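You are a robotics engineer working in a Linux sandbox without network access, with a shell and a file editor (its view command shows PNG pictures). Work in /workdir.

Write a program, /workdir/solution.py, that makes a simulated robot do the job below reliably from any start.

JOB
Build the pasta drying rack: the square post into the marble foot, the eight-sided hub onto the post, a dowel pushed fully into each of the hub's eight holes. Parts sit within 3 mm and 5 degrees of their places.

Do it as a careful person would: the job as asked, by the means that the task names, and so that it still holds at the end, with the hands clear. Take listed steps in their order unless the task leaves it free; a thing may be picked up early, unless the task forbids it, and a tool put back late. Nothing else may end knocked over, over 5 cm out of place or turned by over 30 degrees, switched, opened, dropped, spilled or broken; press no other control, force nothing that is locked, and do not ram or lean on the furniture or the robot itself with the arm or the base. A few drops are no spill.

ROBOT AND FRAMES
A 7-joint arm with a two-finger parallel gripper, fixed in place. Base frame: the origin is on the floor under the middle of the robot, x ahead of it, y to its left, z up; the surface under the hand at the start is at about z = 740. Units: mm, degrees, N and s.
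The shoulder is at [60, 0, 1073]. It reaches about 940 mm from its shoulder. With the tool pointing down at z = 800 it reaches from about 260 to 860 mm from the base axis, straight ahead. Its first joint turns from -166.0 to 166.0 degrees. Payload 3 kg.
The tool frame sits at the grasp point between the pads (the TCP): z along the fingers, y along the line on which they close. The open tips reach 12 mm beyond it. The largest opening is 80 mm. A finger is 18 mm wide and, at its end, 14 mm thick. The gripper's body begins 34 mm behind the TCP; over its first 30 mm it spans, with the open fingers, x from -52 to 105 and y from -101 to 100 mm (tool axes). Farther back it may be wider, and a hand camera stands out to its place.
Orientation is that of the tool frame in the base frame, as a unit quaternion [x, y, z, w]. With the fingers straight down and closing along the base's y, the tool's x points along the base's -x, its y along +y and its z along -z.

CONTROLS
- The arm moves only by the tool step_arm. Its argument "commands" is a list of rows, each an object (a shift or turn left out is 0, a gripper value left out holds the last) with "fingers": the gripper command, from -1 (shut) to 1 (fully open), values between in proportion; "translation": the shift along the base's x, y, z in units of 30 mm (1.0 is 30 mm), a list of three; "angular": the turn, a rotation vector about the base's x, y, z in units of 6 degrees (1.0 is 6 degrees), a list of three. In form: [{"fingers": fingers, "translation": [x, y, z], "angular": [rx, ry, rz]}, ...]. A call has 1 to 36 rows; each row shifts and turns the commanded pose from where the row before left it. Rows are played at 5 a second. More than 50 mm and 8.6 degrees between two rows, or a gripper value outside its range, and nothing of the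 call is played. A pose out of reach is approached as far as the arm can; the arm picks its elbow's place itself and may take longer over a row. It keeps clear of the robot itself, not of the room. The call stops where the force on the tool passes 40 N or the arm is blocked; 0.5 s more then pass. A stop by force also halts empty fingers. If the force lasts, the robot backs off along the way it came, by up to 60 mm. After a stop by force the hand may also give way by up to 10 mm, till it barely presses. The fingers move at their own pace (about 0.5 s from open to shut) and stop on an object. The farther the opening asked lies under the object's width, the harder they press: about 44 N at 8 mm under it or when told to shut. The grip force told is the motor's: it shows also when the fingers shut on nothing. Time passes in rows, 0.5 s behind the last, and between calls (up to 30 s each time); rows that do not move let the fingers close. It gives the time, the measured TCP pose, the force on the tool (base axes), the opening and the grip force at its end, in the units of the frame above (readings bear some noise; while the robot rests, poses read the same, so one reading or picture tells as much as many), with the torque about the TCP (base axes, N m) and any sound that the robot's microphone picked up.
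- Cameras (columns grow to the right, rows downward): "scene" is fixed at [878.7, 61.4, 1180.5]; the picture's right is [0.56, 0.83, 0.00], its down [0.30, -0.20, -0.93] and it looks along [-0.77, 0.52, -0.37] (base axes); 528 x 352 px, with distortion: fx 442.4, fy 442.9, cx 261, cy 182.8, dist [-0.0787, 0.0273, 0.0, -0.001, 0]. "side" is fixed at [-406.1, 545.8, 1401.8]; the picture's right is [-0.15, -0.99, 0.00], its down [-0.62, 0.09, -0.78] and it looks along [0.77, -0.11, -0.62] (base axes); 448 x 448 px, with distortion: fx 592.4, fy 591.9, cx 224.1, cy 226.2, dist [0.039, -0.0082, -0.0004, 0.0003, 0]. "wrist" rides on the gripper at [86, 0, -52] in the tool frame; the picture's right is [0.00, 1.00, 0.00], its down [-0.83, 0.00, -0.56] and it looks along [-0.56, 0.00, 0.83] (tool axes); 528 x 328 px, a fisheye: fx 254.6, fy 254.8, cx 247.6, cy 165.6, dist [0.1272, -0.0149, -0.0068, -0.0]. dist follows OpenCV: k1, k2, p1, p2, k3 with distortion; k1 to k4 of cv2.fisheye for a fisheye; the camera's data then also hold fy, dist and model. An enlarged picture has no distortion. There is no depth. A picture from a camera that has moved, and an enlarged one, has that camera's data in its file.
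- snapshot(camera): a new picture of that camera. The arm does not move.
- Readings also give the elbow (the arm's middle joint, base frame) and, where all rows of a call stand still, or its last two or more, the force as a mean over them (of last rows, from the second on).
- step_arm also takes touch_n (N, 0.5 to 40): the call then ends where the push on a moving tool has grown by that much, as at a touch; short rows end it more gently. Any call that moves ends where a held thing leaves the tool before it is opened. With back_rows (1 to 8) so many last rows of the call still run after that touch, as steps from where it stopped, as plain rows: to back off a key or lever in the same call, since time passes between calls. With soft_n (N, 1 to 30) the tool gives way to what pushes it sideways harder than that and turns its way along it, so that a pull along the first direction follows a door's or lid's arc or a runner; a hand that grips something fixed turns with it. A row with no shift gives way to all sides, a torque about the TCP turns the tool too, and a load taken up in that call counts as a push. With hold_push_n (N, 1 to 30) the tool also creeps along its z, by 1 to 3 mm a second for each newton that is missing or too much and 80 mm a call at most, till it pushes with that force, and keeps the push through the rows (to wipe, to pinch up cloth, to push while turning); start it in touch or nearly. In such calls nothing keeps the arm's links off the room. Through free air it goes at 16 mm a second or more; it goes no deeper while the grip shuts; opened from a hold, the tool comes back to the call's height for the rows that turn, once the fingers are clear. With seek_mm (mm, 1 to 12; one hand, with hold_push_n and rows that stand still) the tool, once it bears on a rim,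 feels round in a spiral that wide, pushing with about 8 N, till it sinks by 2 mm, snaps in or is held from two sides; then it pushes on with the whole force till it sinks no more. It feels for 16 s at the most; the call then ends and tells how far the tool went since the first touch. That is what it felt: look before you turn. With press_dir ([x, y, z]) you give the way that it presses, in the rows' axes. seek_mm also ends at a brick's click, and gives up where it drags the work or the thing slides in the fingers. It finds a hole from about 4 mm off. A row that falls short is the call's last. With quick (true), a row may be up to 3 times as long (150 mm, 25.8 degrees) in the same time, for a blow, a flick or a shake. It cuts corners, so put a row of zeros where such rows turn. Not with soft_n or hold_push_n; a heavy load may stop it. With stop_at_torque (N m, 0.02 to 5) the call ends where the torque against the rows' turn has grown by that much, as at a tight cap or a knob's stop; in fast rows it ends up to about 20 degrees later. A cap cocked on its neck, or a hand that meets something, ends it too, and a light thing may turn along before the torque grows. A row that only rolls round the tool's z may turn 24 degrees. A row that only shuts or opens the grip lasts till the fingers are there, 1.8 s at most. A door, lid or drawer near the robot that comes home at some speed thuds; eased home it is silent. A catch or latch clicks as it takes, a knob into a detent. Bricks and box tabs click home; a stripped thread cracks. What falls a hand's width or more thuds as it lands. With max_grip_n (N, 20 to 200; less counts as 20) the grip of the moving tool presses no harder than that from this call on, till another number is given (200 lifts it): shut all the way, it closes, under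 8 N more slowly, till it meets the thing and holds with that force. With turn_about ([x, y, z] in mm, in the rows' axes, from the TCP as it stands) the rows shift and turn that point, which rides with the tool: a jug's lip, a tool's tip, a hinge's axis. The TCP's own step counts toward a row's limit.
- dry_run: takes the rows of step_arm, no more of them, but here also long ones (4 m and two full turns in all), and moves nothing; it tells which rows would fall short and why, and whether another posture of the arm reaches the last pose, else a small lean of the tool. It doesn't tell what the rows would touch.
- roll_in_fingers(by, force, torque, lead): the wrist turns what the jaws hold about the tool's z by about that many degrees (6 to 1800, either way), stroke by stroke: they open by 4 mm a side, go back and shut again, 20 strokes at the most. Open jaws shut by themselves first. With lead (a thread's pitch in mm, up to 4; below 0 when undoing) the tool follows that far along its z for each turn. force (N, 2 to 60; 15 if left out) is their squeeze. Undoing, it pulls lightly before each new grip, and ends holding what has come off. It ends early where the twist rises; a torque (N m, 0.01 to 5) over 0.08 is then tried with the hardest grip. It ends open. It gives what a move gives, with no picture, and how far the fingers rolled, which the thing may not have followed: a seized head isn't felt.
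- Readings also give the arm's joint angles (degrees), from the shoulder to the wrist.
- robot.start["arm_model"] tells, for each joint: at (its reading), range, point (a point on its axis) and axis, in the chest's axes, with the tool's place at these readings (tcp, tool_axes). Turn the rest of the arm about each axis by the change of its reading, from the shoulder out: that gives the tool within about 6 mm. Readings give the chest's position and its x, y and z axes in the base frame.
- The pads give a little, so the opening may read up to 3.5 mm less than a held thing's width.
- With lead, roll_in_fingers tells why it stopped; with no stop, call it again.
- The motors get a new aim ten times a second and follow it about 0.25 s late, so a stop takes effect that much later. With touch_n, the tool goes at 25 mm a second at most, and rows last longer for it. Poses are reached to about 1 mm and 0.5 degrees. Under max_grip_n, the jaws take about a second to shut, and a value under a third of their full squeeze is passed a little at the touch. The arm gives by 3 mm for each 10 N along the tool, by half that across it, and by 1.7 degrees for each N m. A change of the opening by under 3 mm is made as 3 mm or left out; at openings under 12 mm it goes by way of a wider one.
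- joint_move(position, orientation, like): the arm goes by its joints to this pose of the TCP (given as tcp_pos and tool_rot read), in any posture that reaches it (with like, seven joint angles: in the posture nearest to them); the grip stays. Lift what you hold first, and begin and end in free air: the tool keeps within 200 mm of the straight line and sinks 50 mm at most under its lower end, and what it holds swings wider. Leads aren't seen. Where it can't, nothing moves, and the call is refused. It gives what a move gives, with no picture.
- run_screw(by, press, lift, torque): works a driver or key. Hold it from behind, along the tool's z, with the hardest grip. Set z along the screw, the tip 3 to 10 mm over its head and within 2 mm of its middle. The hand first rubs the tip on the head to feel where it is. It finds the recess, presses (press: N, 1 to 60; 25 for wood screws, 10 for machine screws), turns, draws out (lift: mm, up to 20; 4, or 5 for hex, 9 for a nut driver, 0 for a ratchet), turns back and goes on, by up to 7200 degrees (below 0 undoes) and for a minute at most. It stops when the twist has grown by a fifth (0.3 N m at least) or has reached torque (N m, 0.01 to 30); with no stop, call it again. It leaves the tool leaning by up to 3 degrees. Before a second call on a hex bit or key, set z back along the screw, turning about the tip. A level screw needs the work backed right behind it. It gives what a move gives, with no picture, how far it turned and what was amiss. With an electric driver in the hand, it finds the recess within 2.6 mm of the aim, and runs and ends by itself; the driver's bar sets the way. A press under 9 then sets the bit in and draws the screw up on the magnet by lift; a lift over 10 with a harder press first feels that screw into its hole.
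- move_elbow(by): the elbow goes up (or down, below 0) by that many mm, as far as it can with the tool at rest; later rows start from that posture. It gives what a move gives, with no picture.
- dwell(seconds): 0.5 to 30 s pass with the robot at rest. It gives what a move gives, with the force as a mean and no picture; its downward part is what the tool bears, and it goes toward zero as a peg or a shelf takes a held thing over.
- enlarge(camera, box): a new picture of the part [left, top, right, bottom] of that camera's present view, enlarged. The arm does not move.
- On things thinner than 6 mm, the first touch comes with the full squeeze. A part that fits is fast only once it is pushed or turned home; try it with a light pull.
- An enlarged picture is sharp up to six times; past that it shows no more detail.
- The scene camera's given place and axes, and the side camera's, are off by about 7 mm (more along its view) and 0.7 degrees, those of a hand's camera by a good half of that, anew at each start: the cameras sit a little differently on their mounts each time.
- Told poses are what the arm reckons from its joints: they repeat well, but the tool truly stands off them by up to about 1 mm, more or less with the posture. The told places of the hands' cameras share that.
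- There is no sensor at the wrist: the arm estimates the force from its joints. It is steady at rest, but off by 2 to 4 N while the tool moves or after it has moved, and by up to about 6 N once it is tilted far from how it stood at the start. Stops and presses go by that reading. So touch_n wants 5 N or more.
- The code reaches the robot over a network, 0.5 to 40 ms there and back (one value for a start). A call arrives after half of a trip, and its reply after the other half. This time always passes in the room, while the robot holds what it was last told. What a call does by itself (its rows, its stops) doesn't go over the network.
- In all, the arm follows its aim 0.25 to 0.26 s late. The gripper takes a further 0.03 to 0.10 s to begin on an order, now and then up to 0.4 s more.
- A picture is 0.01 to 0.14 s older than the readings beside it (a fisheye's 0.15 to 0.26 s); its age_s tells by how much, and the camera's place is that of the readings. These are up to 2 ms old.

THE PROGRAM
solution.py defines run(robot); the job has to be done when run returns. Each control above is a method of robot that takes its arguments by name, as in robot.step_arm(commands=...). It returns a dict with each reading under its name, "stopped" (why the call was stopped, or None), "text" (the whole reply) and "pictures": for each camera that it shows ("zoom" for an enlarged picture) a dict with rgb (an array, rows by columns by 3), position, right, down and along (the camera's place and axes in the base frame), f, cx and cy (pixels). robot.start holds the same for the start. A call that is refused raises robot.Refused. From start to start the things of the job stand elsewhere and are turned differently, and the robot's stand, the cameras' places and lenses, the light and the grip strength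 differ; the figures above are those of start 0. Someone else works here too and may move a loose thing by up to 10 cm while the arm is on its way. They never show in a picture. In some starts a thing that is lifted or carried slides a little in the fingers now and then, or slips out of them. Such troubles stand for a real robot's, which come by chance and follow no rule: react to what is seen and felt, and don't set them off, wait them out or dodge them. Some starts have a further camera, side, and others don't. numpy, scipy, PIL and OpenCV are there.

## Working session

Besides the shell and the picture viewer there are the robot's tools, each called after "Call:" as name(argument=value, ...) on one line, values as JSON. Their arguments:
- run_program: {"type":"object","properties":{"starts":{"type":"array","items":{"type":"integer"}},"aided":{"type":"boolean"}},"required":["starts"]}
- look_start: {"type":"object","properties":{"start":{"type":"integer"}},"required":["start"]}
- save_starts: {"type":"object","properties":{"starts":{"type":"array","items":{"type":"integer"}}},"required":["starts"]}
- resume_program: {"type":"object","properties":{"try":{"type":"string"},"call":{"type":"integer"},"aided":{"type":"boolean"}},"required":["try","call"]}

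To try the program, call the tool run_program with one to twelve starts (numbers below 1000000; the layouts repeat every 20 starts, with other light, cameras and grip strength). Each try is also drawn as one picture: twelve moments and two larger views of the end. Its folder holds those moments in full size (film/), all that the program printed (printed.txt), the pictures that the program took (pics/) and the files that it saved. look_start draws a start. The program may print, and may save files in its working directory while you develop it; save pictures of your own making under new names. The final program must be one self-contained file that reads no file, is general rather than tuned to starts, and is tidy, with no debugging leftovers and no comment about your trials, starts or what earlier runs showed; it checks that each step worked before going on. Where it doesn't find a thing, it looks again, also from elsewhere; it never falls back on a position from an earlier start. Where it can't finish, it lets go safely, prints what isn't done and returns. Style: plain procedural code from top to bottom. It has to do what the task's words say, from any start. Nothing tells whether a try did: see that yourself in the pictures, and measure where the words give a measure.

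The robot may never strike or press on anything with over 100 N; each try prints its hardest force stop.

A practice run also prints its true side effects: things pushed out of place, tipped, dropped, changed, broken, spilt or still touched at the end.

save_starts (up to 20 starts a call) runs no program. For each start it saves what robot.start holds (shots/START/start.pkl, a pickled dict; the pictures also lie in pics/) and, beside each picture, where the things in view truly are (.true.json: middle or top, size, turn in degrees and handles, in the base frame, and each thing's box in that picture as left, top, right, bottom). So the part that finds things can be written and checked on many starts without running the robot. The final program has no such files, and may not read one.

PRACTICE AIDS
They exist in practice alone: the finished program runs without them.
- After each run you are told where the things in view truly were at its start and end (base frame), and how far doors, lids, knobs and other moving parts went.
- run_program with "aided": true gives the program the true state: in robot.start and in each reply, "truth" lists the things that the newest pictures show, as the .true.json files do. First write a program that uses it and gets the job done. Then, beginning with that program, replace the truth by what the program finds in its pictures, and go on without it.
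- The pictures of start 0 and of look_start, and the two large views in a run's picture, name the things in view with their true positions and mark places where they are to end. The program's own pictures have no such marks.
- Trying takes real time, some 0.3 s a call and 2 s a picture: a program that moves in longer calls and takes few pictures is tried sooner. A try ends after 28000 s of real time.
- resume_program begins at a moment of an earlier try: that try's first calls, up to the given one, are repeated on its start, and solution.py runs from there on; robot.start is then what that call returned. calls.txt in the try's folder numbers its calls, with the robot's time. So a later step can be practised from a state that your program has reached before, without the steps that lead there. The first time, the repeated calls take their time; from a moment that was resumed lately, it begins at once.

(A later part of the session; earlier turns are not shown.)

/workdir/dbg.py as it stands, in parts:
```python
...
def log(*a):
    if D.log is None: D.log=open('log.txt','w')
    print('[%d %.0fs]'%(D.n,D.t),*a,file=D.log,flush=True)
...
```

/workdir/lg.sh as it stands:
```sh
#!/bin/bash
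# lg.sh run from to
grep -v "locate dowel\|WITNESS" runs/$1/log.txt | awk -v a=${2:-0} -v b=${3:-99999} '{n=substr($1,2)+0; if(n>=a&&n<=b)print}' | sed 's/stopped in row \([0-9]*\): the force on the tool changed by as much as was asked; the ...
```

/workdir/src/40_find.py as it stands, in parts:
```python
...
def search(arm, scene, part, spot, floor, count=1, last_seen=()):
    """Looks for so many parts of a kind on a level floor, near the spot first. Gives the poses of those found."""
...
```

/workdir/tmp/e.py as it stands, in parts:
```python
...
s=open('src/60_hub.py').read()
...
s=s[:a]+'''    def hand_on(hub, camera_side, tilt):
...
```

```bash
cd /workdir; for s in 40 41 42 43 44 45 46 47 48 49 50 51; do echo "--- $s"; grep -h "TIPPING\|fallen\|righting\|TROUBLE\|seat\|STOPPED.*force\|locate hub" runs/038_start$s/log.txt | grep -v "as much as was asked" | awk '/TIPPING/{f=1} f||/TROUBLE/' | cut -c1-190 | head -12; done
```

```text
--- 40
[131 169s]   TIPPING 62 side 165 [137.7 528.5 761.7] z[-0.855, 0.221, 0.469] x-129.7
[140 190s] !! TROUBLE test: tipped ['run', 'run', 'run', 'build', 'ph', 'tip_it'] q 0.77 d047
[158 216s]   locate hub None  q 0.39 d050 TRUE d hub [107.0, 536.0, 779.0] yaw -102.0 tilt 56
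[163 220s]   locate hub None  q 0.23 d051 TRUE d hub [107.0, 536.0, 779.0] yaw -102.0 tilt 56
[170 228s]   locate hub None  q 0.29 d052 TRUE d hub [107.0, 536.0, 779.0] yaw -102.0 tilt 56
[174 232s]   locate fallen hub [137.8 529.1 757.1] z[-0.812, 0.168, 0.558] x168.4 moved [ 0.1 -0.1 -0.9] q 0.91 d053 TRUE d hub [107.0, 536.0, 779.0] yaw -102.0 tilt 56
[193 248s]   righting grip [ 81.7 540.7 795.6] z[0.162, -0.281, -0.946] x-177.5 down [ 96.4 536.6 809.5] z[0.354, -0.612, -0.707] x-60.0 cpu 22
[194 248s]   locate fallen hub [138.7 529.6 757.7] z[-0.813, 0.165, 0.558] x168.3 moved [0.9 0.5 0.7] q 0.84 d067 TRUE d hub [107.0, 536.0, 779.0] yaw -102.0 tilt 56
[211 281s]   locate hub [ 96.9 536.4 740.1] z[0.001, 0.004, 1.0] x-79.5 moved [ 0.6 -0.3 -0.3] q 0.91 d068 TRUE d hub [97.0, 536.0, 779.0] yaw 10.0 tilt 0
[238 322s]   seat True left -0.5 F [0.38 2.76 3.15]
[241 326s]   locate hub [235.  616.2 957.9] z[0.005, 0.001, 1.0] x-129.1 moved [-0.4 -0.1 -0.7] q 0.97 d074 TRUE d hub [235.0, 616.0, 997.0] yaw -39.0 tilt 0
--- 41
[101 144s]   TIPPING 62 side 219 [336.9 516.5 761.9] z[-0.688, -0.554, 0.469] x-51.2
[102 146s] !! TROUBLE there is no way back ['run', 'run', 'build', 'ph', 'tip_it', 'put_back'] q 0.88 d032
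[132 194s]   seat True left -1.1 F [-0.22  0.13  1.6 ]
[135 198s]   locate hub [455.9 577.3 958.3] z[-0.003, 0.004, 1.0] x-137.8 moved [-0.4 -0.3 -0.4] q 1.00 d039 TRUE d hub [455.0, 578.0, 997.0] yaw 132.0 tilt 0
--- 42
[142 197s]   TIPPING 88 side 231 [109.7 625.  778.5] z[-0.633, -0.773, 0.035] x138.7
[151 217s] !! TROUBLE test: tipped ['run', 'run', 'run', 'build', 'ph', 'tip_it'] q 0.80 d037
[180 255s]   locate hub None  q 0.30 d040 TRUE d hub [83.0, 596.0, 780.0] yaw 142.0 tilt 90
[185 261s]   locate fallen hub [108.4 624.9 780.3] z[-0.613, -0.79, 0.008] x-84.8 moved [ 0.4 -0.1  0.6] q 0.71 d041 TRUE d hub [83.0, 596.0, 780.0] yaw 142.0 tilt 90
[268 291s]   righting grip [ 66.1 570.3 780.8] z[0.43, 0.554, -0.713] x52.2 down [104.2 589.2 808.7] z[-0.612, 0.354, -0.707] x-30.0 cpu 23
[269 291s]   locate fallen hub [107.8 626.4 780.1] z[-0.608, -0.794, 0.001] x153.3 moved [-0.6  1.5 -0.2] q 0.84 d110 TRUE d hub [83.0, 596.0, 780.0] yaw 142.0 tilt 90
[286 323s]   locate hub [104.3 588.2 739.8] z[-0.001, 0.005, 1.0] x150.9 moved [ 0.  -1.   0.1] q 0.89 d111 TRUE d hub [103.0, 590.0, 779.0] yaw 16.0 tilt 0
[312 364s]   seat True left -0.7 F [-0.43  2.33  2.8 ]
[315 367s]   locate hub [278.6 650.3 957.4] z[0.0, 0.003, 1.0] x-142.0 moved [ 0.3 -0.1 -0.8] q 0.93 d117 TRUE d hub [277.0, 652.0, 997.0] yaw 38.0 tilt 0
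--- 43
[301 381s] !! TROUBLE the post didn't go into the foot ['_run_code', '<module>', 'run', 'run', 'run', 'build', 'stand_post'] q 0.90 d054 d055
[346 455s]   TIPPING 62 side 134 [233.6 437.1 761.5] z[-0.613, 0.635, 0.469] x-46.0
[355 475s] !! TROUBLE test: tipped ['run', 'run', 'run', 'build', 'ph', 'tip_it'] q 0.79 d065
[369 494s]   locate hub None  q 0.23 d068 TRUE d hub [214.0, 457.0, 779.0] yaw 139.0 tilt 0
[378 505s]   locate hub None  q 0.29 d069 TRUE d hub [214.0, 457.0, 779.0] yaw 139.0 tilt 0
[390 519s]   locate fallen hub [234.5 435.8 766.9] z[-0.614, 0.713, 0.338] x130.7 moved [ 0.7 -0.5 -1.6] q 0.88 d070 TRUE d hub [214.0, 457.0, 779.0] yaw 139.0 tilt 0
[472 550s]   righting grip [192.1 485.  790.2] z[0.471, -0.176, -0.864] x115.6 down [216.5 455.9 809.4] z[-0.707, 0.0, -0.707] x180.0 cpu 34
[473 550s]   locate fallen hub [233.7 436.9 768.2] z[-0.614, 0.712, 0.34] x131.0 moved [-0.7  1.1  1.3] q 0.81 d138 TRUE d hub [214.0, 457.0, 779.0] yaw 139.0 tilt 0
[494 593s]   locate hub [216.5 453.2 739.9] z[-0.001, 0.004, 1.0] x-160.3 moved [-0.  -2.7 -0.6] q 0.93 d139 TRUE d hub [214.0, 457.0, 779.0] yaw 139.0 tilt 0
[520 634s]   seat True left -0.6 F [-1.74  1.32  3.88]
[523 638s]   locate hub [260.9 626.7 958. ] z[0.001, 0.002, 1.0] x-142.6 moved [-0.3 -0.3 -0.2] q 0.98 d145 TRUE d hub [259.0, 627.0, 997.0] yaw 127.0 tilt 0
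--- 44
[106 132s]   TIPPING 62 side 47 [240.9 415.  761.6] z[0.602, 0.646, 0.469] x-133.0
[115 155s] !! TROUBLE test: tipped ['run', 'run', 'run', 'build', 'ph', 'tip_it'] q 0.95 d047
[128 168s]   locate hub None  q 0.24 d051 TRUE d hub [252.0, 417.0, 779.0] yaw -48.0 tilt 0
[150 194s]   locate fallen hub [243.  415.4 768.1] z[0.586, 0.735, 0.341] x51.7 moved [ 2.7 -0.9 -0.6] q 0.79 d052 TRUE d hub [252.0, 417.0, 779.0] yaw -48.0 tilt 0
[190 210s]   righting grip [283.4 466.1 791.6] z[-0.462, -0.192, -0.866] x66.6 down [252.4 419.  809.7] z[-0.707, 0.0, -0.707] x180.0 cpu 21
[191 210s]   locate fallen hub [242.6 415.  768.8] z[0.585, 0.736, 0.342] x51.6 moved [-0.3 -0.4  0.6] q 0.80 d085 TRUE d hub [252.0, 417.0, 779.0] yaw -48.0 tilt 0
[212 252s]   locate hub [252.1 418.5 740.7] z[0.002, 0.006, 1.0] x160.1 moved [-0.4 -0.5  0. ] q 0.94 d086 TRUE d hub [252.0, 417.0, 779.0] yaw -48.0 tilt 0
[237 292s]   seat True left -0.8 F [ 0.64 -0.98 -0.58]
[240 295s]   locate hub [303.9 599.8 959. ] z[-0.002, 0.004, 1.0] x-121.2 moved [ 0.2  0.7 -0.5] q 0.92 d092 TRUE d hub [303.0, 599.0, 997.0] yaw -31.0 tilt 0
--- 45
[108 131s]   TIPPING 88 side 39 [223.3 413.8 777.1] z[0.774, 0.633, 0.035] x39.3
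[117 152s] !! TROUBLE test: tipped ['run', 'run', 'run', 'build', 'ph', 'tip_it'] q 0.82 d049
[144 183s]   locate hub None  q 0.47 d054 TRUE  rest [449.0, 427.0, 749.0] yaw -41.0 tilt 0
[153 194s]   locate fallen hub [225.9 415.7 779.2] z[0.765, 0.644, -0.003] x-102.6 moved [-1.   0.5 -0.5] q 0.88 d055 TRUE d hub [256.0, 442.0, 780.0] yaw 130.0 tilt 90
[172 207s]   righting grip [278.7 460.1 779. ] z[-0.385, -0.324, -0.865] x40.1 down [247.2 440.7 808.6] z[0.75, -0.433, -0.5] x-30.0 cpu 18
[173 207s]   locate fallen hub [226.1 416.3 780.1] z[0.763, 0.647, -0.006] x-154.8 moved [0.2 0.6 0.9] q 0.88 d069 TRUE d hub [256.0, 442.0, 780.0] yaw 130.0 tilt 90
[194 247s]   locate hub [248.2 439.6 739.6] z[0.004, 0.004, 1.0] x-30.6 moved [ 1.  -1.1 -0. ] q 0.96 d070 TRUE d hub [248.0, 441.0, 779.0] yaw 105.0 tilt 0
[220 288s]   seat True left -1.1 F [ 2.26 -0.32  0.88]
[223 292s]   locate hub [269.4 628.8 957.4] z[0.002, 0.003, 1.0] x44.0 moved [ 0.4 -0.2 -0.3] q 0.92 d076 TRUE d hub [269.0, 630.0, 997.0] yaw 134.0 tilt 0
--- 46
[94 140s]   TIPPING 62 side 45 [210.  451.  760.6] z[0.621, 0.628, 0.469] x135.3
[103 164s] !! TROUBLE test: tipped ['run', 'run', 'run', 'build', 'ph', 'tip_it'] q 0.92 d031
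[115 181s]   locate hub None  q 0.24 d034 TRUE d hub [237.0, 475.0, 781.0] yaw -32.0 tilt 70
[126 193s]   locate hub None  q 0.23 d035 TRUE d hub [237.0, 475.0, 781.0] yaw -32.0 tilt 70
[127 193s]   locate hub None  q 0.29 d036 TRUE dowel [463.0, 336.0, 758.0] yaw 47.0 tilt 90
[131 197s]   locate hub None  q 0.23 d037 TRUE y pan [615.0, 219.0, 751.0] yaw 45.0 tilt 0
[138 206s]   locate fallen hub [207.6 450.4 768.4] z[0.731, 0.595, 0.336] x39.0 moved [0.6 0.7 0.6] q 0.80 d038 TRUE d hub [237.0, 475.0, 781.0] yaw -32.0 tilt 70
[154 219s]   righting grip [258.  491.4 791.6] z[0.395, -0.479, -0.784] x29.5 down [216.4 459.5 808.8] z[0.483, -0.837, -0.259] x-60.0 cpu 16
[155 219s]   locate fallen hub [207.4 450.9 768. ] z[0.732, 0.592, 0.338] x39.1 moved [-0.2  0.6 -0.4] q 0.95 d049 TRUE d hub [237.0, 475.0, 781.0] yaw -32.0 tilt 70
[176 259s]   locate hub [215.6 459.4 739.3] z[0.002, 0.005, 1.0] x-19.6 moved [-0.8 -0.1 -0.4] q 0.89 d050 TRUE d hub [216.0, 460.0, 779.0] yaw -65.0 tilt 0
[201 298s]   seat True left -1.5 F [ 0.91 -0.47  2.95]
[204 302s]   locate hub [369.8 541.4 957.3] z[0.001, 0.004, 1.0] x40.4 moved [ 0.1  1.  -0.4] q 0.89 d056 TRUE d hub [370.0, 542.0, 997.0] yaw -50.0 tilt 0
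--- 47
[91 138s]   TIPPING 62 side 128 [219.  499.  761.6] z[-0.54, 0.698, 0.469] x62.9
[100 158s] !! TROUBLE test: tipped ['run', 'run', 'run', 'build', 'ph', 'tip_it'] q 0.90 d031
[115 181s]   locate hub None  q 0.24 d035 TRUE  foot [319.0, 624.0, 767.0] yaw -51.0 tilt 0
[120 187s]   locate hub None  q 0.25 d036 TRUE d hub [195.0, 526.0, 781.0] yaw 25.0 tilt 70
[136 206s]   locate fallen hub [219.4 498.9 766.7] z[-0.649, 0.679, 0.343] x133.8 moved [-1.8 -2.5 -1.7] q 0.91 d037 TRUE d hub [195.0, 526.0, 781.0] yaw 25.0 tilt 70
[155 218s]   righting grip [174.6 545.7 790.4] z[0.476, -0.148, -0.867] x118.6 down [206.6 510.  809.4] z[0.354, -0.612, -0.707] x-60.0 cpu 16
[156 218s]   locate fallen hub [220.1 498.6 768. ] z[-0.649, 0.68, 0.341] x133.2 moved [ 0.7 -0.3  1.3] q 0.81 d051 TRUE d hub [195.0, 526.0, 781.0] yaw 25.0 tilt 70
[177 259s]   locate hub [206.  510.4 740.3] z[0.0, 0.001, 1.0] x-39.9 moved [-0.6  0.4 -0.2] q 0.90 d052 TRUE d hub [206.0, 510.0, 779.0] yaw -175.0 tilt 0
[203 300s]   seat True left -1.1 F [-0.66  0.12  1.26]
[206 304s]   locate hub [318.6 623.8 958.6] z[-0.004, -0.001, 1.0] x39.9 moved [-0.6 -0.3  0.4] q 0.81 d058 TRUE d hub [319.0, 624.0, 997.0] yaw -140.0 tilt 0
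--- 48
[86 119s]   TIPPING 62 side 129 [175.2 365.6 761.3] z[-0.552, 0.69, 0.469] x13.5
[95 143s] !! TROUBLE test: tipped ['run', 'run', 'run', 'build', 'ph', 'tip_it'] q 0.80 d033
[111 162s]   locate hub None  q 0.24 d035 TRUE d hub [153.0, 395.0, 781.0] yaw 16.0 tilt 70
[120 172s]   locate hub None  q 0.23 d036 TRUE d hub [153.0, 395.0, 781.0] yaw 16.0 tilt 70
[124 176s]   locate fallen hub [173.6 363.8 767.1] z[-0.548, 0.764, 0.342] x125.8 moved [-1.5 -0.9 -0.7] q 0.90 d037 TRUE d hub [153.0, 395.0, 781.0] yaw 16.0 tilt 70
[141 185s]   righting grip [135.8 416.5 790.7] z[0.451, -0.214, -0.866] x110.5 down [151.2 401.8 808.8] z[-0.0, -0.707, -0.707] x-90.0 cpu 14
[142 185s]   locate fallen hub [174.3 364.5 768. ] z[-0.545, 0.766, 0.34] x125.5 moved [0.7 0.7 0.8] q 0.81 d050 TRUE d hub [153.0, 395.0, 781.0] yaw 16.0 tilt 70
[159 219s]   locate hub [150.5 400.  739.2] z[-0.002, 0.004, 1.0] x-70.0 moved [-0.7 -1.8 -0.6] q 0.91 d051 TRUE d hub [151.0, 400.0, 779.0] yaw 155.0 tilt 0
[184 258s]   seat True left -0.3 F [-0.36  0.39 -0.85]
[187 262s]   locate hub [323.7 491.8 957. ] z[-0.001, 0.003, 1.0] x-37.7 moved [-0.5  0.3 -1.1] q 0.92 d057 TRUE d hub [324.0, 492.0, 997.0] yaw 142.0 tilt 0
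--- 49
[92 137s]   TIPPING 62 side 32 [175.2 582.9 761. ] z[0.752, 0.463, 0.469] x31.6
[97 149s] !! TROUBLE test: tipped ['run', 'run', 'run', 'build', 'ph', 'tip_it'] q 0.72 d028
[111 163s]   locate hub None  q 0.37 d033 TRUE d hub [202.0, 599.0, 779.0] yaw -58.0 tilt 56
[133 194s]   locate fallen hub [172.9 580.8 754.9] z[0.702, 0.443, 0.557] x32.3 moved [-1.3  0.2 -2.3] q 0.83 d034 TRUE d hub [202.0, 599.0, 779.0] yaw -58.0 tilt 56
[147 206s]   righting grip [221.3 611.4 793.4] z[-0.054, -0.32, -0.946] x18.1 down [214.  575.  808.8] z[0.354, -0.612, -0.707] x-60.0 cpu 13
[148 206s]   locate fallen hub [173.5 581.7 757.5] z[0.706, 0.441, 0.554] x32.4 moved [0.7 0.9 2.6] q 0.81 d043 TRUE d hub [202.0, 599.0, 779.0] yaw -58.0 tilt 56
[169 246s]   locate hub [213.5 574.1 739.3] z[0.0, 0.003, 1.0] x-39.9 moved [-0.6 -0.9 -0.5] q 0.86 d044 TRUE d hub [214.0, 574.0, 779.0] yaw -130.0 tilt 0
[195 286s]   seat True left -1.2 F [-0.21  0.48  3.87]
[198 289s]   locate hub [379.7 639.9 957.1] z[-0.001, 0.005, 1.0] x-45.7 moved [ 0.3 -0.3 -0. ] q 0.92 d050 TRUE d hub [380.0, 639.0, 997.0] yaw -136.0 tilt 0
--- 50
[116 140s]   TIPPING 88 side 167 [238.2 440.8 778.2] z[-0.974, 0.223, 0.035] x77.1
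[125 160s] !! TROUBLE test: tipped ['run', 'run', 'run', 'build', 'ph', 'tip_it'] q 0.92 d048
[146 183s]   locate hub None  q 0.27 d052 TRUE  rest [396.0, 383.0, 749.0] yaw -50.0 tilt 0
[156 194s]   locate fallen hub [235.4 441.2 778.2] z[-0.972, 0.233, 0.001] x-156.2 moved [-1.1 -1.2 -1. ] q 0.88 d053 TRUE d hub [199.0, 451.0, 780.0] yaw 166.0 tilt 90
[175 207s]   righting grip [168.3 457.3 778.3] z[0.687, -0.165, -0.708] x-13.5 down [194.9 450.1 808.3] z[-0.612, 0.354, -0.707] x-30.0 cpu 17
[176 207s]   locate fallen hub [237.1 441.4 779.2] z[-0.972, 0.235, 0.001] x159.0 moved [1.7 0.2 1. ] q 0.83 d067 TRUE d hub [199.0, 451.0, 780.0] yaw 166.0 tilt 90
[197 248s]   locate hub [195.8 449.1 739.3] z[0.002, 0.008, 1.0] x150.0 moved [ 0.9 -1.1  0. ] q 0.97 d068 TRUE d hub [197.0, 450.0, 779.0] yaw 150.0 tilt 0
[223 288s]   seat True left -1.5 F [ 0.48  0.4  -0.48]
[226 292s]   locate hub [308.1 564.3 956.7] z[0.002, 0.004, 1.0] x132.5 moved [-0.  -0.4 -0.1] q 0.92 d074 TRUE d hub [309.0, 564.0, 997.0] yaw 133.0 tilt 0
--- 51
[93 128s]   TIPPING 62 side 232 [129.9 494.2 761.2] z[-0.548, -0.692, 0.469] x116.5
[102 148s] !! TROUBLE test: tipped ['run', 'run', 'run', 'build', 'ph', 'tip_it'] q 0.93 d033
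[116 165s]   locate hub None  q 0.29 d038 TRUE d hub [113.0, 471.0, 779.0] yaw 143.0 tilt 56
[125 176s]   locate hub None  q 0.26 d039 TRUE d hub [113.0, 471.0, 779.0] yaw 143.0 tilt 56
[130 182s] !! TROUBLE the arm can't swing there (it found no way there; nothing moved) ['find', 'search', 'lookouts', 'visit', 'travel', 'jump', 'jump', 'jump'] q 0.21 d040
[136 190s]   locate fallen hub [132.3 494.7 755.8] z[-0.495, -0.663, 0.561] x-126.5 moved [-1.2 -0.  -1.1] q 0.90 d041 TRUE d hub [113.0, 471.0, 779.0] yaw 143.0 tilt 56
[170 209s]   righting grip [ 98.1 448.9 794.5] z[0.113, 0.151, -0.982] x-126.7 down [ 98.  439.1 808.4] z[0.612, -0.354, -0.707] x-30.0 cpu 17
[171 209s]   locate fallen hub [132.8 496.1 756.9] z[-0.496, -0.667, 0.557] x-126.9 moved [0.5 1.4 1. ] q 0.82 d068 TRUE d hub [113.0, 471.0, 779.0] yaw 143.0 tilt 56
[192 248s]   locate hub [ 97.4 440.  739.2] z[0.001, 0.003, 1.0] x-28.8 moved [-0.7  0.9 -0.3] q 0.89 d069 TRUE d hub [97.0, 441.0, 779.0] yaw -119.0 tilt 0
[217 288s]   seat True left -0.1 F [-0.58 -0.92  3.67]
[220 292s]   locate hub [186.4 572.6 956.8] z[0.001, 0.002, 1.0] x-40.8 moved [-0.2 -1.2 -0.5] q 0.87 d075 TRUE d hub [186.0, 573.0, 997.0] yaw -131.0 tilt 0
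```

```bash
cd /workdir; W=230 ./lg.sh 038_start43 40 340 | grep -v "jump" | grep -v "pressed" | head -60; W=230 ./lg.sh 038_start43 40 120 | grep pressed | head -14
```

```text
[41 41s] == pick_post cpu 5
[41 41s]   plan grip [401.6 716.2 763.8] z[0.104, 0.117, -0.988] x139.5 held [-30.   0.  12.] z[-1.0, 0.0, 0.0] x180.0 q [ 73.  42.  -7.  95.   3.  34. 106.] merit 12
[49 66s]   close_in [424.1 698.9 752.6] z[-0.76, 0.65, -0.004] x-167.0 moved [-1.5  0.8  0.6] q 0.94 d023 d024 TRUE  post [423.0, 699.0, 752.0] yaw -38.0 tilt 90
[54 74s]   grasped post miss [-0.84 -0.19  1.46] [-0.14 -0.43 -0.13] op 23.5 F [-0.4  -0.04  3.07] q [ 68.  66.  -4.  62.   1.  43. 106.]
[57 77s]   in hand post tip [-150.14   -0.49   13.31] change [ 0.26 -0.49 -1.38] turn [-0.14 -0.03 -0.13] op 23.5 q 0.95 d025 d026 roll -9 [423.6 698.  792.6] z[0.761, -0.649, 0.003] x-131.4 TRUE  post [423.0, 699.0, 793.0] yaw 49
[59 82s] == stand_post cpu 8
[66 94s]   locate foot [261.4 626.7 739.1] z[-0.001, 0.003, 1.0] x36.2 moved [-0.  -0.2 -1.4] q 0.92 d027 TRUE  foot [260.0, 627.0, 767.0] yaw -54.0 tilt 0
[70 99s]   in hand post tip [-150.15   -0.42   13.1 ] change [-0.    0.07 -0.21] turn [ 0.   -0.14 -0.02] op 23.5 q -0.91 d028 d029 roll -9 [260.6 627.1 938.3] z[0.001, -0.005, -1.0] x-143.4 TRUE  post [260.0, 626.0, 939.0] yaw 34
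[75 106s]    STOPPED step_arm {'touch_n': 12} row 5 touch F [-0.6, -0.5, 2.1] tcp [251.8, 619.7, 944.6]
[89 120s]   in hand post tip [-151.03    0.78   14.56] change [-0.88  1.2   1.46] turn [-0.04  0.44 -0.44] op 23.5 q 0.85 d030 d031 roll -9 [260.  627.6 925.6] z[0.001, 0.003, -1.0] x-154.6 TRUE  post [259.0, 626.0, 927.0] yaw 24.
[94 128s]    STOPPED step_arm {'touch_n': 12} row 5 touch F [-0.3, 0.0, 2.1] tcp [253.2, 620.9, 944.7]
[108 143s]   in hand post tip [-150.8    -0.85   17.04] change [ 0.23 -1.63  2.47] turn [-0.09  0.89  0.63] op 23.5 q 0.85 d032 d033 roll -9 [263.8 627.3 927.1] z[0.001, -0.004, -1.0] x-154.6 TRUE  post [263.0, 626.0, 928.0] yaw 2
[113 151s]    STOPPED step_arm {'touch_n': 12} row 6 touch F [-0.8, -0.6, 3.7] tcp [252.6, 617.4, 944.9]
[127 165s]   in hand post tip [-150.65   -0.42   18.1 ] change [0.15 0.43 1.06] turn [ 0.04  0.33 -0.16] op 23.5 q 0.85 d034 d035 roll -9 [261.6 623.4 926.2] z[-0.005, -0.006, -1.0] x-154.3 TRUE  post [261.0, 622.0, 928.0] yaw 25.
[132 173s]    STOPPED step_arm {'touch_n': 12} row 6 touch F [0.1, 0.2, 2.2] tcp [250.6, 621.0, 943.1]
[138 182s]   in hand post tip [-150.41    0.24   19.39] change [0.24 0.66 1.29] turn [-0.02  0.46 -0.26] op 23.5 q 0.85 d036 d037 roll -9 [258.9 628.6 924.4] z[0.001, -0.003, -1.0] x-140.4 TRUE  post [258.0, 628.0, 926.0] yaw 38.0
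[143 190s]    STOPPED step_arm {'touch_n': 12} row 5 touch F [-1.2, -0.8, 2.7] tcp [249.6, 618.3, 944.5]
[157 204s]   in hand post tip [-150.31    0.86   18.93] change [ 0.1   0.61 -0.46] turn [ 0.15 -0.2  -0.24] op 23.5 q 0.90 d038 d039 roll -9 [258.  626.4 926.5] z[-0.011, 0.004, -1.0] x-154.4 TRUE  post [257.0, 625.0, 928.0] yaw 2
[162 212s]    STOPPED step_arm {'touch_n': 12} row 5 touch F [-0.2, -1.5, 2.2] tcp [254.5, 618.6, 944.6]
[176 227s]   in hand post tip [-150.16    1.1    20.94] change [0.15 0.25 2.  ] turn [ 0.    0.72 -0.09] op 23.5 q 0.91 d040 d041 roll -9 [261.8 625.9 926.6] z[-0.003, 0.005, -1.0] x-154.1 TRUE  post [261.0, 625.0, 928.0] yaw 25.0
[181 234s]    STOPPED step_arm {'touch_n': 12} row 6 touch F [-1.0, 0.3, 2.3] tcp [251.1, 622.8, 944.3]
[188 246s]   in hand post tip [-149.87    1.39   18.44] change [ 0.29  0.29 -2.49] turn [-0.04 -0.94 -0.11] op 23.5 q 0.85 d042 d043 roll -9 [260.6 630.6 924.1] z[-0.018, -0.012, -1.0] x-142.1 TRUE  post [260.0, 630.0, 925.0] yaw 
[193 253s]    STOPPED step_arm {'touch_n': 12} row 5 touch F [-1.2, 0.6, 2.3] tcp [250.1, 615.5, 944.3]
[207 268s]   in hand post tip [-149.86    1.33   19.93] change [ 0.01 -0.06  1.48] turn [-0.04  0.54  0.03] op 23.5 q 0.87 d044 d045 roll -9 [258.2 623.5 926.5] z[-0.0, 0.009, -1.0] x-154.6 TRUE  post [257.0, 623.0, 928.0] yaw 25.
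[212 275s]    STOPPED step_arm {'touch_n': 12} row 6 touch F [0.6, 0.8, 3.1] tcp [247.0, 619.6, 944.0]
[226 290s]   in hand post tip [-149.96    0.38   17.77] change [-0.1  -0.95 -2.16] turn [-0.03 -0.85  0.38] op 23.5 q 0.86 d046 d047 roll -9 [256.9 627.9 927.2] z[-0.023, -0.001, -1.0] x-153.9 TRUE  post [256.0, 627.0, 929.0] yaw 
[231 298s]    STOPPED step_arm {'touch_n': 12} row 5 touch F [-0.4, 0.2, 3.4] tcp [254.6, 622.3, 943.7]
[245 312s]   in hand post tip [-149.65   -1.11   18.69] change [ 0.31 -1.49  0.92] turn [0.12 0.35 0.56] op 23.5 q 0.91 d048 d049 roll -9 [265.  628.1 926.4] z[-0.006, -0.002, -1.0] x-154.2 TRUE  post [264.0, 627.0, 928.0] yaw 26.
[250 320s]    STOPPED step_arm {'touch_n': 12} row 5 touch F [-1.3, 0.3, 3.2] tcp [253.5, 615.4, 943.6]
[264 335s]   in hand post tip [-149.27   -0.7    20.99] change [0.38 0.41 2.3 ] turn [ 0.05  0.85 -0.16] op 23.5 q 0.89 d050 d051 roll -9 [261.7 621.8 926.9] z[0.001, -0.004, -1.0] x-154.1 TRUE  post [261.0, 621.0, 928.0] yaw 26.0
[269 342s]    STOPPED step_arm {'touch_n': 12} row 6 touch F [-0.5, 0.5, 2.9] tcp [247.8, 622.4, 944.1]
[283 357s]   in hand post tip [-149.3    -0.98   17.84] change [-0.03 -0.28 -3.16] turn [-0.02 -1.21  0.11] op 23.5 q 0.90 d052 d053 roll -9 [259.8 629.7 926. ] z[-0.018, -0.013, -1.0] x-154.7 TRUE  post [259.0, 629.0, 927.0] yaw 
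[288 365s]    STOPPED step_arm {'touch_n': 12} row 5 touch F [-0.1, 0.9, 2.7] tcp [247.1, 615.9, 943.4]
[300 379s]   seat False left 63.3 F [-1.11  0.96 -1.64]
[301 381s] !! TROUBLE the post didn't go into the foot ['_run_code', 'run', 'build', 'stand_post'] q 0.90 d054 d055
[301 381s] == survey cpu 16
[308 392s]   locate foot None  q 0.33 d056 TRUE dowel [337.0, 371.0, 758.0] yaw 48.0 tilt 90
[309 392s]   locate foot None  q 0.31 d057 TRUE dowel [406.0, 447.0, 758.0] yaw 48.0 tilt 90
[310 392s]   locate foot None  q 0.25 d058 TRUE dowel [406.0, 447.0, 758.0] yaw 48.0 tilt 90
[313 395s]   locate foot [260.9 626.  739.4] z[-0.001, -0.0, 1.0] x37.0 moved [ 0.9 -1.8  1.7] q 0.92 d059 TRUE  foot [260.0, 627.0, 767.0] yaw -53.0 tilt 0
[318 401s]   locate hub [216.2 455.9 739.3] z[-0.005, 0.002, 1.0] x4.5 moved [ 1.  -1.4  1.8] q 0.94 d060 TRUE d hub [214.0, 457.0, 779.0] yaw 139.0 tilt 0
[318 401s] == stand_post cpu 19
[320 406s]   locate foot [261.2 626.6 739. ] z[-0.002, 0.003, 1.0] x36.9 moved [ 0.3  0.6 -0.4] q 0.95 d061 TRUE  foot [260.0, 627.0, 767.0] yaw -53.0 tilt 0
[324 410s]   in hand post tip [-149.24    0.14   16.49] change [ 0.06  1.12 -1.34] turn [-0.02 -0.51 -0.43] op 23.5 q 0.89 d062 d063 roll -9 [260.8 626.2 939.9] z[0.004, -0.022, -1.0] x-142.9 TRUE  post [260.0, 625.0, 941.0] yaw 3
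[332 429s]   seat True left -0.0 F [-1.53  2.25  2.71]
[335 433s]   locate foot with the post [261.6 627.  738.8] z[0.002, 0.002, 1.0] x34.7 moved [ 0.5  0.4 -0.2] q 0.79 d064 TRUE  foot [260.0, 627.0, 767.0] yaw -53.0 tilt 0
[335 433s] == pick_hub cpu 20
[76 107s]   pressed 9.9 3 [262.1 627.3 914.8] z[0.005, 0.001, -1.0] x-142.3 [-0.7  0.8 10. ]
[77 108s]   pressed 9.9 3 [262.  627.2 914.8] z[0.001, -0.005, -1.0] x-140.4 [-0.7 -0.2  7.5]
[78 109s]   pressed 9.9 3 [261.8 626.9 914.7] z[0.004, 0.0, -1.0] x-142.2 [ 0.9 -0.6  9.2]
[79 110s]   pressed 9.9 3 [261.6 626.9 914.5] z[0.003, -0.002, -1.0] x-143.8 [2.7 0.1 9.1]
[80 112s]   pressed 9.9 3 [261.5 627.  914.4] z[0.004, -0.006, -1.0] x-145.6 [ 2.4 -0.5  9. ]
[81 113s]   pressed 9.9 3 [261.3 626.8 914.4] z[0.004, -0.001, -1.0] x-146.7 [ 2.1 -1.8  9.4]
[82 114s]   pressed 9.9 3 [261.  627.1 914.3] z[0.003, -0.006, -1.0] x-148.5 [ 2.5 -1.1 10.1]
[83 115s]   pressed 9.9 3 [261.4 626.3 914.6] z[-0.0, -0.001, -1.0] x-149.5 [ 2.7 -0.2  8.7]
[84 116s]   pressed 9.9 3 [261.4 627.  914.4] z[-0.006, -0.006, -1.0] x-151.1 [ 1.3 -2.3 10.4]
[85 117s]   pressed 9.9 3 [260.3 627.3 914.3] z[0.0, -0.003, -1.0] x-152.9 [ 1.2 -2.2  8.4]
[86 118s]   pressed 9.9 3 [260.8 627.1 914.4] z[-0.003, -0.001, -1.0] x-154.6 [ 0.3 -2.4  8.6]
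[95 129s]   pressed 9.3 3 [263.4 628.7 913.5] z[0.004, -0.0, -1.0] x-142.2 [-0.1  1.4  7.9]
[96 130s]   pressed 9.3 3 [263.6 628.8 913.6] z[0.002, -0.002, -1.0] x-140.8 [-0.6  0.8  8.5]
[97 132s]   pressed 9.3 3 [263.5 628.8 913.5] z[0.003, -0.002, -1.0] x-142.2 [-0.3  1.   8.2]
```

```bash
cd /workdir; for r in runs/03[0-8]_start*; do a=$(grep -n "== stand_post" $r/log.txt | head -1 | cut -d: -f1); b=$(grep -n "seat True" $r/log.txt | head -1 | cut -d: -f1); [ -n "$a" ] && [ -n "$b" ] && echo "$(basename $r) rounds $(sed -n "${a},${b}p" $r/log.txt | grep -c 'in hand post') presses $(sed -n "${a},${b}p" $r/log.txt | grep -c pressed) $(sed -n "${a},${b}p" $r/log.txt | grep -o 'roll -\?[0-9]*' | head -1)"; done | awk '{printf "%s:%s/%s/%s  ", $1,$3,$5,$7} NR%5==0{print ""}' | sed 's/_start/_/g'
```

```text
030_40:1/6/-3  030_41:1/5/12  030_42:1/4/3  030_43:1/1/-6  030_44:1/1/0  
030_45:1/1/6  030_46:1/1/-0  030_47:1/1/-6  030_48:1/1/-9  030_49:1/2/15  
031_49:1/1/15  032_49:1/1/15  032_50:1/6/6  032_51:1/5/6  032_52:1/2/9  
032_53:3/30/12  032_54:1/5/-6  032_55:2/20/15  032_56:4/34/-9  032_57:4/22/3  
032_58:4/40/12  032_59:1/6/-12  033_54:2/1/-6  033_60:4/34/9  033_61:1/4/12  
033_62:1/6/3  033_63:2/1/-9  033_64:1/1/-0  033_65:1/1/9  033_66:4/39/9  
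033_67:1/1/-6  033_68:1/1/-3  033_69:1/4/15  033_78:6/41/12  034_70:9/68/6  
034_71:1/1/9  034_72:4/34/9  034_73:1/5/12  034_74:1/5/-9  034_75:1/2/15  
034_76:1/1/-0  034_77:1/1/3  034_79:1/5/-12  034_80:5/29/-3  034_81:1/6/12  
034_82:1/5/3  037_77:1/1/9  037_82:5/28/3  037_83:1/1/-6  037_84:1/1/0  
037_85:1/1/6  037_86:4/28/6  037_87:1/1/-9  037_88:4/34/-9  037_89:1/2/15  
037_90:1/1/6  037_91:1/2/6  037_92:3/24/9  038_40:2/15/-6  038_41:1/5/12  
038_42:4/22/3  038_43:14/129/-9  038_44:1/1/0  038_45:1/1/9  038_46:1/1/9  
038_47:1/1/-3  038_48:1/1/-9  038_49:1/1/15  038_50:1/5/6  038_51:1/1/6  
```

```bash
cd /workdir; cat > t48.py <<'E'
import re,glob,numpy as np
for r in sorted(glob.glob('runs/03[78]_start*')):
    L=open(r+'/log.txt').read().split('\n')
    a=[i for i,l in enumerate(L) if '== stand_post' in l][0];b=[i for i,l in enumerate(L) if 'seat True' in l][0]
    H=[l for l in L[a:b] if 'in hand post' in l];F=[l for l in L[a:b] if 'locate foot' in l][0]
    P=[l for l in L[a:b] if 'pressed' in l]
    m=re.search(r'op ([\d.]+).*roll (-?\d+) \[(.*?)\] z\[(.*?)\] x(-?[\d.]+) TRUE\s+(\w+) \[(.*?)\] yaw (-?[\d.]+) tilt (\d+)',H[0])
    f=re.search(r'foot \[(.*?)\] z\[(.*?)\] x(-?[\d.]+).*TRUE\s+\w+ \[(.*?)\] yaw (-?[\d.]+)',F)
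    p=re.search(r'\[([-\d. ]+)\] z\[(.*?)\] x(-?[\d.]+)',P[-1]);w=lambda a:(a+45)%90-45
    A=lambda s:np.array([float(x) for x in s.replace(',',' ').split()])
    print(r[5:],'op',m[1],'roll %3s'%m[2],'yawerr post %5.1f'%w(float(m[8])-float(m[5])),'foot %5.1f'%w(float(f[5])-float(f[3])),'final twist %5.1f'%w(float(p[3])-float(f[3])),'pos err',(A(m[7])-A(m[3])-A(f[4])+A(f[1]))[:2].round(1),'final',(A(p[1])-A(f[1]))[:2].round(1),'rounds',len(H),'presses',len(P))
E
python3 t48.py; W=200 ./lg.sh 038_start43 127 189 | grep -v "in hand" | awk 'NR<9||NR>33' | cut -c1-120; W=200 ./lg.sh 038_start43 324 333| cut -c1-120
```

```text
[132 173s]    STOPPED step_arm {'touch_n': 12} row 6 touch F [0.1, 0.2, 2.2] tcp [250.6, 621.0, 943.1]
[133 174s]   pressed 8.8 3 [259.6 629.3 908.1] z[0.007, -0.006, -1.0] x-142.6 [2.4 1.3 2. ]
[134 175s]   pressed 8.8 3 [259.4 628.6 907.8] z[0.005, -0.001, -1.0] x-141.4 [ 0.7 -1.3  8.4]
[135 180s]   pressed 15.8 20 [259.5 628.7 906.4] z[0.003, -0.001, -1.0] x-141.2 [-0.65 -2.67 14.25]
[143 190s]    STOPPED step_arm {'touch_n': 12} row 5 touch F [-1.2, -0.8, 2.7] tcp [249.6, 618.3, 944.5]
[144 191s]   pressed 9.4 3 [259.3 626.1 913.7] z[0.003, 0.003, -1.0] x-142.3 [-0.1  1.1  7.4]
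[145 192s]   pressed 9.4 3 [259.1 625.9 913.5] z[0.004, 0.004, -1.0] x-140.6 [-0.9  2.1  6.6]
[146 193s]   pressed 9.4 3 [259.7 625.6 913.4] z[0.001, -0.001, -1.0] x-142.4 [-1.4  1.1  9.3]
[324 410s]   in hand post tip [-149.24    0.14   16.49] change [ 0.06  1.12 -1.34] turn [-0.02 -0.51 -0.43] op 23.5 q 0.
[330 426s]   pressed 17.3 20 [260.9 627.9 865. ] z[0.005, -0.0, -1.0] x-142.9 [-1.56 -0.78 16.07]
[332 429s]   seat True left -0.0 F [-1.53  2.25  2.71]Traceback (most recent call last):
  File "/workdir/t48.py", line 11, in <module>
    print(r[5:],'op',m[1],'roll %3s'%m[2],'yawerr post %5.1f'%w(float(m[8])-float(m[5])),'foot %5.1f'%w(float(f[5])-float(f[3])),'final twist %5.1f'%w(float(p[3])-float(f[3])),'pos err',(A(m[7])-A(m[3])-A(f[4])+A(f[1]))[:2].round(1),'final',(A(p[1])-A(f[1]))[:2].round(1),'rounds',len(H),'presses',len(P))
                                                                                                              ~^^^
TypeError: 'NoneType' object is not subscriptable
```

```bash
cd /workdir; sed -i "s/    A=lambda s/    if not(m and f): continue\n    A=lambda s/" t48.py; python3 t48.py; for s in 037_start82 037_start86 037_start88 038_start42; do echo $s; W=125 ./lg.sh $s | awk '/== stand_post/{f=1} /seat True/{exit} f' | grep "pressed\|in hand" | sed 's/in hand post.*op/ LOOK/; s/pressed//' | awk '{printf "%s\n",$0}' | sed 's/z\[.*\] x/x/' | cut -c11-62 | paste - - - | column -t | head -14; done
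```

```text
037_start82 op 23.9 roll   3 yawerr post   0.4 foot   0.1 final twist   0.1 pos err [-0.7  0.8] final [ 0.8 -1.4] rounds 5 presses 28
037_start83 op 23.8 roll  -6 yawerr post  -0.5 foot  -0.5 final twist  -0.3 pos err [-0.3  1. ] final [0.5 0.2] rounds 1 presses 1
037_start84 op 23.6 roll   0 yawerr post   0.4 foot  -0.3 final twist   0.0 pos err [0.8 1.7] final [-0.2 -0.4] rounds 1 presses 1
037_start85 op 23.5 roll   6 yawerr post   0.3 foot   0.3 final twist   0.1 pos err [1.3 0.3] final [-0.6  0.5] rounds 1 presses 1
037_start86 op 23.7 roll   6 yawerr post  -1.1 foot   0.7 final twist   0.1 pos err [-0.2  1.3] final [-0.7 -1.7] rounds 4 presses 28
037_start87 op 23.7 roll  -9 yawerr post   0.8 foot   0.0 final twist  -0.1 pos err [ 2.1 -2. ] final [-0.7  2.1] rounds 1 presses 1
037_start88 op 23.7 roll  -9 yawerr post  -1.1 foot   0.0 final twist  -0.1 pos err [1.8 2.1] final [-1.7 -2. ] rounds 4 presses 34
037_start89 op 23.6 roll  15 yawerr post   1.8 foot   0.0 final twist  -1.3 pos err [0.5 1.4] final [ 0.2 -0.1] rounds 1 presses 2
037_start90 op 23.7 roll   6 yawerr post   0.9 foot  -0.2 final twist   0.1 pos err [1.3 1.3] final [-0.9 -0.2] rounds 1 presses 1
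037_start91 op 23.7 roll   6 yawerr post  -0.4 foot  -0.2 final twist  -1.3 pos err [ 0.2 -0.3] final [-0.1  0.5] rounds 1 presses 2
037_start92 op 23.5 roll   9 yawerr post   0.5 foot   0.3 final twist  -1.2 pos err [-1.4  3.6] final [ 1.2 -2.8] rounds 3 presses 24
038_start40 op 23.5 roll  -6 yawerr post   1.7 foot  -0.3 final twist  -1.6 pos err [ 1.9 -1.4] final [-1.9  1.3] rounds 2 presses 15
038_start41 op 23.7 roll  12 yawerr post  -1.2 foot  -0.5 final twist   0.2 pos err [-0.2  1. ] final [-0.1 -0.3] rounds 1 presses 5
038_start42 op 23.7 roll   3 yawerr post  -0.8 foot   0.1 final twist   0.0 pos err [1.6 1.1] final [-1.8 -0.9] rounds 4 presses 22
038_start43 op 23.5 roll  -9 yawerr post  -2.6 foot  -0.2 final twist   0.9 pos err [ 0.8 -1.4] final [-0.5  1.2] rounds 14 presses 129
038_start44 op 23.6 roll   0 yawerr post   0.9 foot  -0.1 final twist   0.0 pos err [0.1 1.9] final [ 0.3 -0.5] rounds 1 presses 1
038_start45 op 23.7 roll   9 yawerr post   0.2 foot   0.2 final twist  -0.2 pos err [ 0.3 -1.7] final [0. 1.] rounds 1 presses 1
038_start46 op 23.7 roll   9 yawerr post  -0.3 foot   0.6 final twist   0.5 pos err [1.2 1.3] final [-0.7 -0.1] rounds 1 presses 1
038_start47 op 23.8 roll  -3 yawerr post   0.2 foot   0.1 final twist   0.1 pos err [ 1.4 -0.3] final [-1.2  0.6] rounds 1 presses 1
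038_start48 op 23.6 roll  -9 yawerr post  -0.8 foot   0.0 final twist   0.4 pos err [ 0.8 -0.7] final [-0.2  1.4] rounds 1 presses 1
038_start49 op 23.8 roll  15 yawerr post   0.9 foot   0.0 final twist  -0.5 pos err [-0.8 -0.4] final [1.3 0.9] rounds 1 presses 1
038_start50 op 23.5 roll   6 yawerr post   0.2 foot  -0.3 final twist   0.1 pos err [-1.   0.8] final [ 0.3 -0.2] rounds 1 presses 5
038_start51 op 23.7 roll   6 yawerr post   0.7 foot  -0.4 final twist   0.5 pos err [ 1.8 -0.7] final [-0.8  0.7] rounds 1 presses 1
037_start82
037_start86
037_start88
038_start42bash: column: command not found
bash: column: command not found
bash: column: command not found
bash: column: command not found
```

```bash
cd /workdir; ls old; grep -l seek_mm runs/*/solution.py | sed 's/_start.*//' | sort | uniq -c; grep -n -B22 -A14 "seek_mm" $(grep -l seek_mm runs/*/solution.py | tail -1) | sed -n 1,90p; grep -h "seek\|felt\|sank\|spiral" runs/0[12]*/log.txt | cut -c1-260 | tail -30
```

```text
src1
src_018
src_019
src_023
src_024
src_034
src_037
      1 runs/008
      1 runs/009
      1 runs/014
      1 runs/015
      1 runs/016
      1 runs/017
      4 runs/018
1131-def look_at_held_bar(arm):
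1132-    """Measures how a bar lies between the pads, which leave it free to slide and swing in their plane."""
1133-    part, gripped = arm.load.part, Z * inverse(arm.load.held)[2, 3]
1134-    stretches = [np.linspace(gripped, end[:3], 12) for end in part.beads[[0, -1]]]
1135-    views = load_views(arm, stretches, part.width / 2 + 6)
1136-    T, quality = fit_bar(views, part, arm.tcp @ arm.load.held, (4, 0.5, 4), (0.5, 4, part.turn_sd[2]), gripped)
1137-    update_load(arm, T, quality)
1138-
1139-
1140-def seat(arm, home, depth):
1141-    """Lowers the held part into a fit of this depth and presses it home. Gives how far above home it stays."""
1142-    def hand_at(gap):
1143-        return shifted(home, Z * (depth + gap)) @ inverse(arm.load.held)
1144-
1145-    def height():
1146-        return (arm.tcp @ arm.load.held - home)[2, 3]
1147-
1148-    move(arm, hand_at(13), 5)
1149-    steer(arm, [hand_at(10), hand_at(7), hand_at(4)])
1150-    free = arm.force[2]
1151-    glide(arm, shifted(arm.aim, -Z * (depth + 6)), 2.5, touch_n=8)
1152-    if height() > depth - 5:
1153:        press_down(arm, 15, 1, seek_mm=5)
1154-    if height() < depth - 5:
1155-        press_down(arm, 15, 3)
1156-    left = height()
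1157-    ease_off(arm, free)
1158-    return left
1159-
1160-
1161-def put_back(arm, scene):
1162-    """Lays what the hand holds down where it was taken from."""
1163-    spot, part = arm.load.taken_at, arm.load.part
1164-    joints, _ = best_posture(arm, scene, [shifted(spot, Z * 40)], arm.opening)
1165-    if joints is None:
1166-        raise Trouble("there is no way back")
1167-    travel(arm, scene, shifted(spot, Z * 40), joints)
[208 289s]    STOPPED step_arm {'hold_push_n': 15, 'press_dir': [0, 0, -1], 'seek_mm': 5} stopped in row 5: it sank and bears again, or is held from two sides; the commanded pose is now the measured one F [-1.1, -3.2, -1.2] tcp [303.2, 623.7, 881.8]
[208 289s]   pressed (15, 1) {'seek_mm': 5} [303.2 623.7 881.8] [-0.54 -4.12  5.12]
[132 186s]   pressed (15, 1) {'seek_mm': 5} [278.  641.8 864.1] [-0.7  -1.38  3.89]
[167 258s]   pressed (15, 1) {'seek_mm': 5} [ 275.2  645.4 1025.7] [-0.94 -1.49  4.28]
[175 261s]    STOPPED step_arm {'hold_push_n': 15, 'press_dir': [0, 0, -1], 'seek_mm': 5} stopped in row 5: it sank and bears again, or is held from two sides; the commanded pose is now the measured one F [1.0, 0.8, 3.2] tcp [256.8, 628.2, 1025.7]
[175 261s]   pressed (15, 1) {'seek_mm': 5} [ 256.8  628.2 1025.7] [ 0.76 -0.42  7.24]
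[77 120s]   pressed (15, 1) {'seek_mm': 5} [ 315.1  589.2 1003.6] [ 0.29 -0.57  6.51]
```

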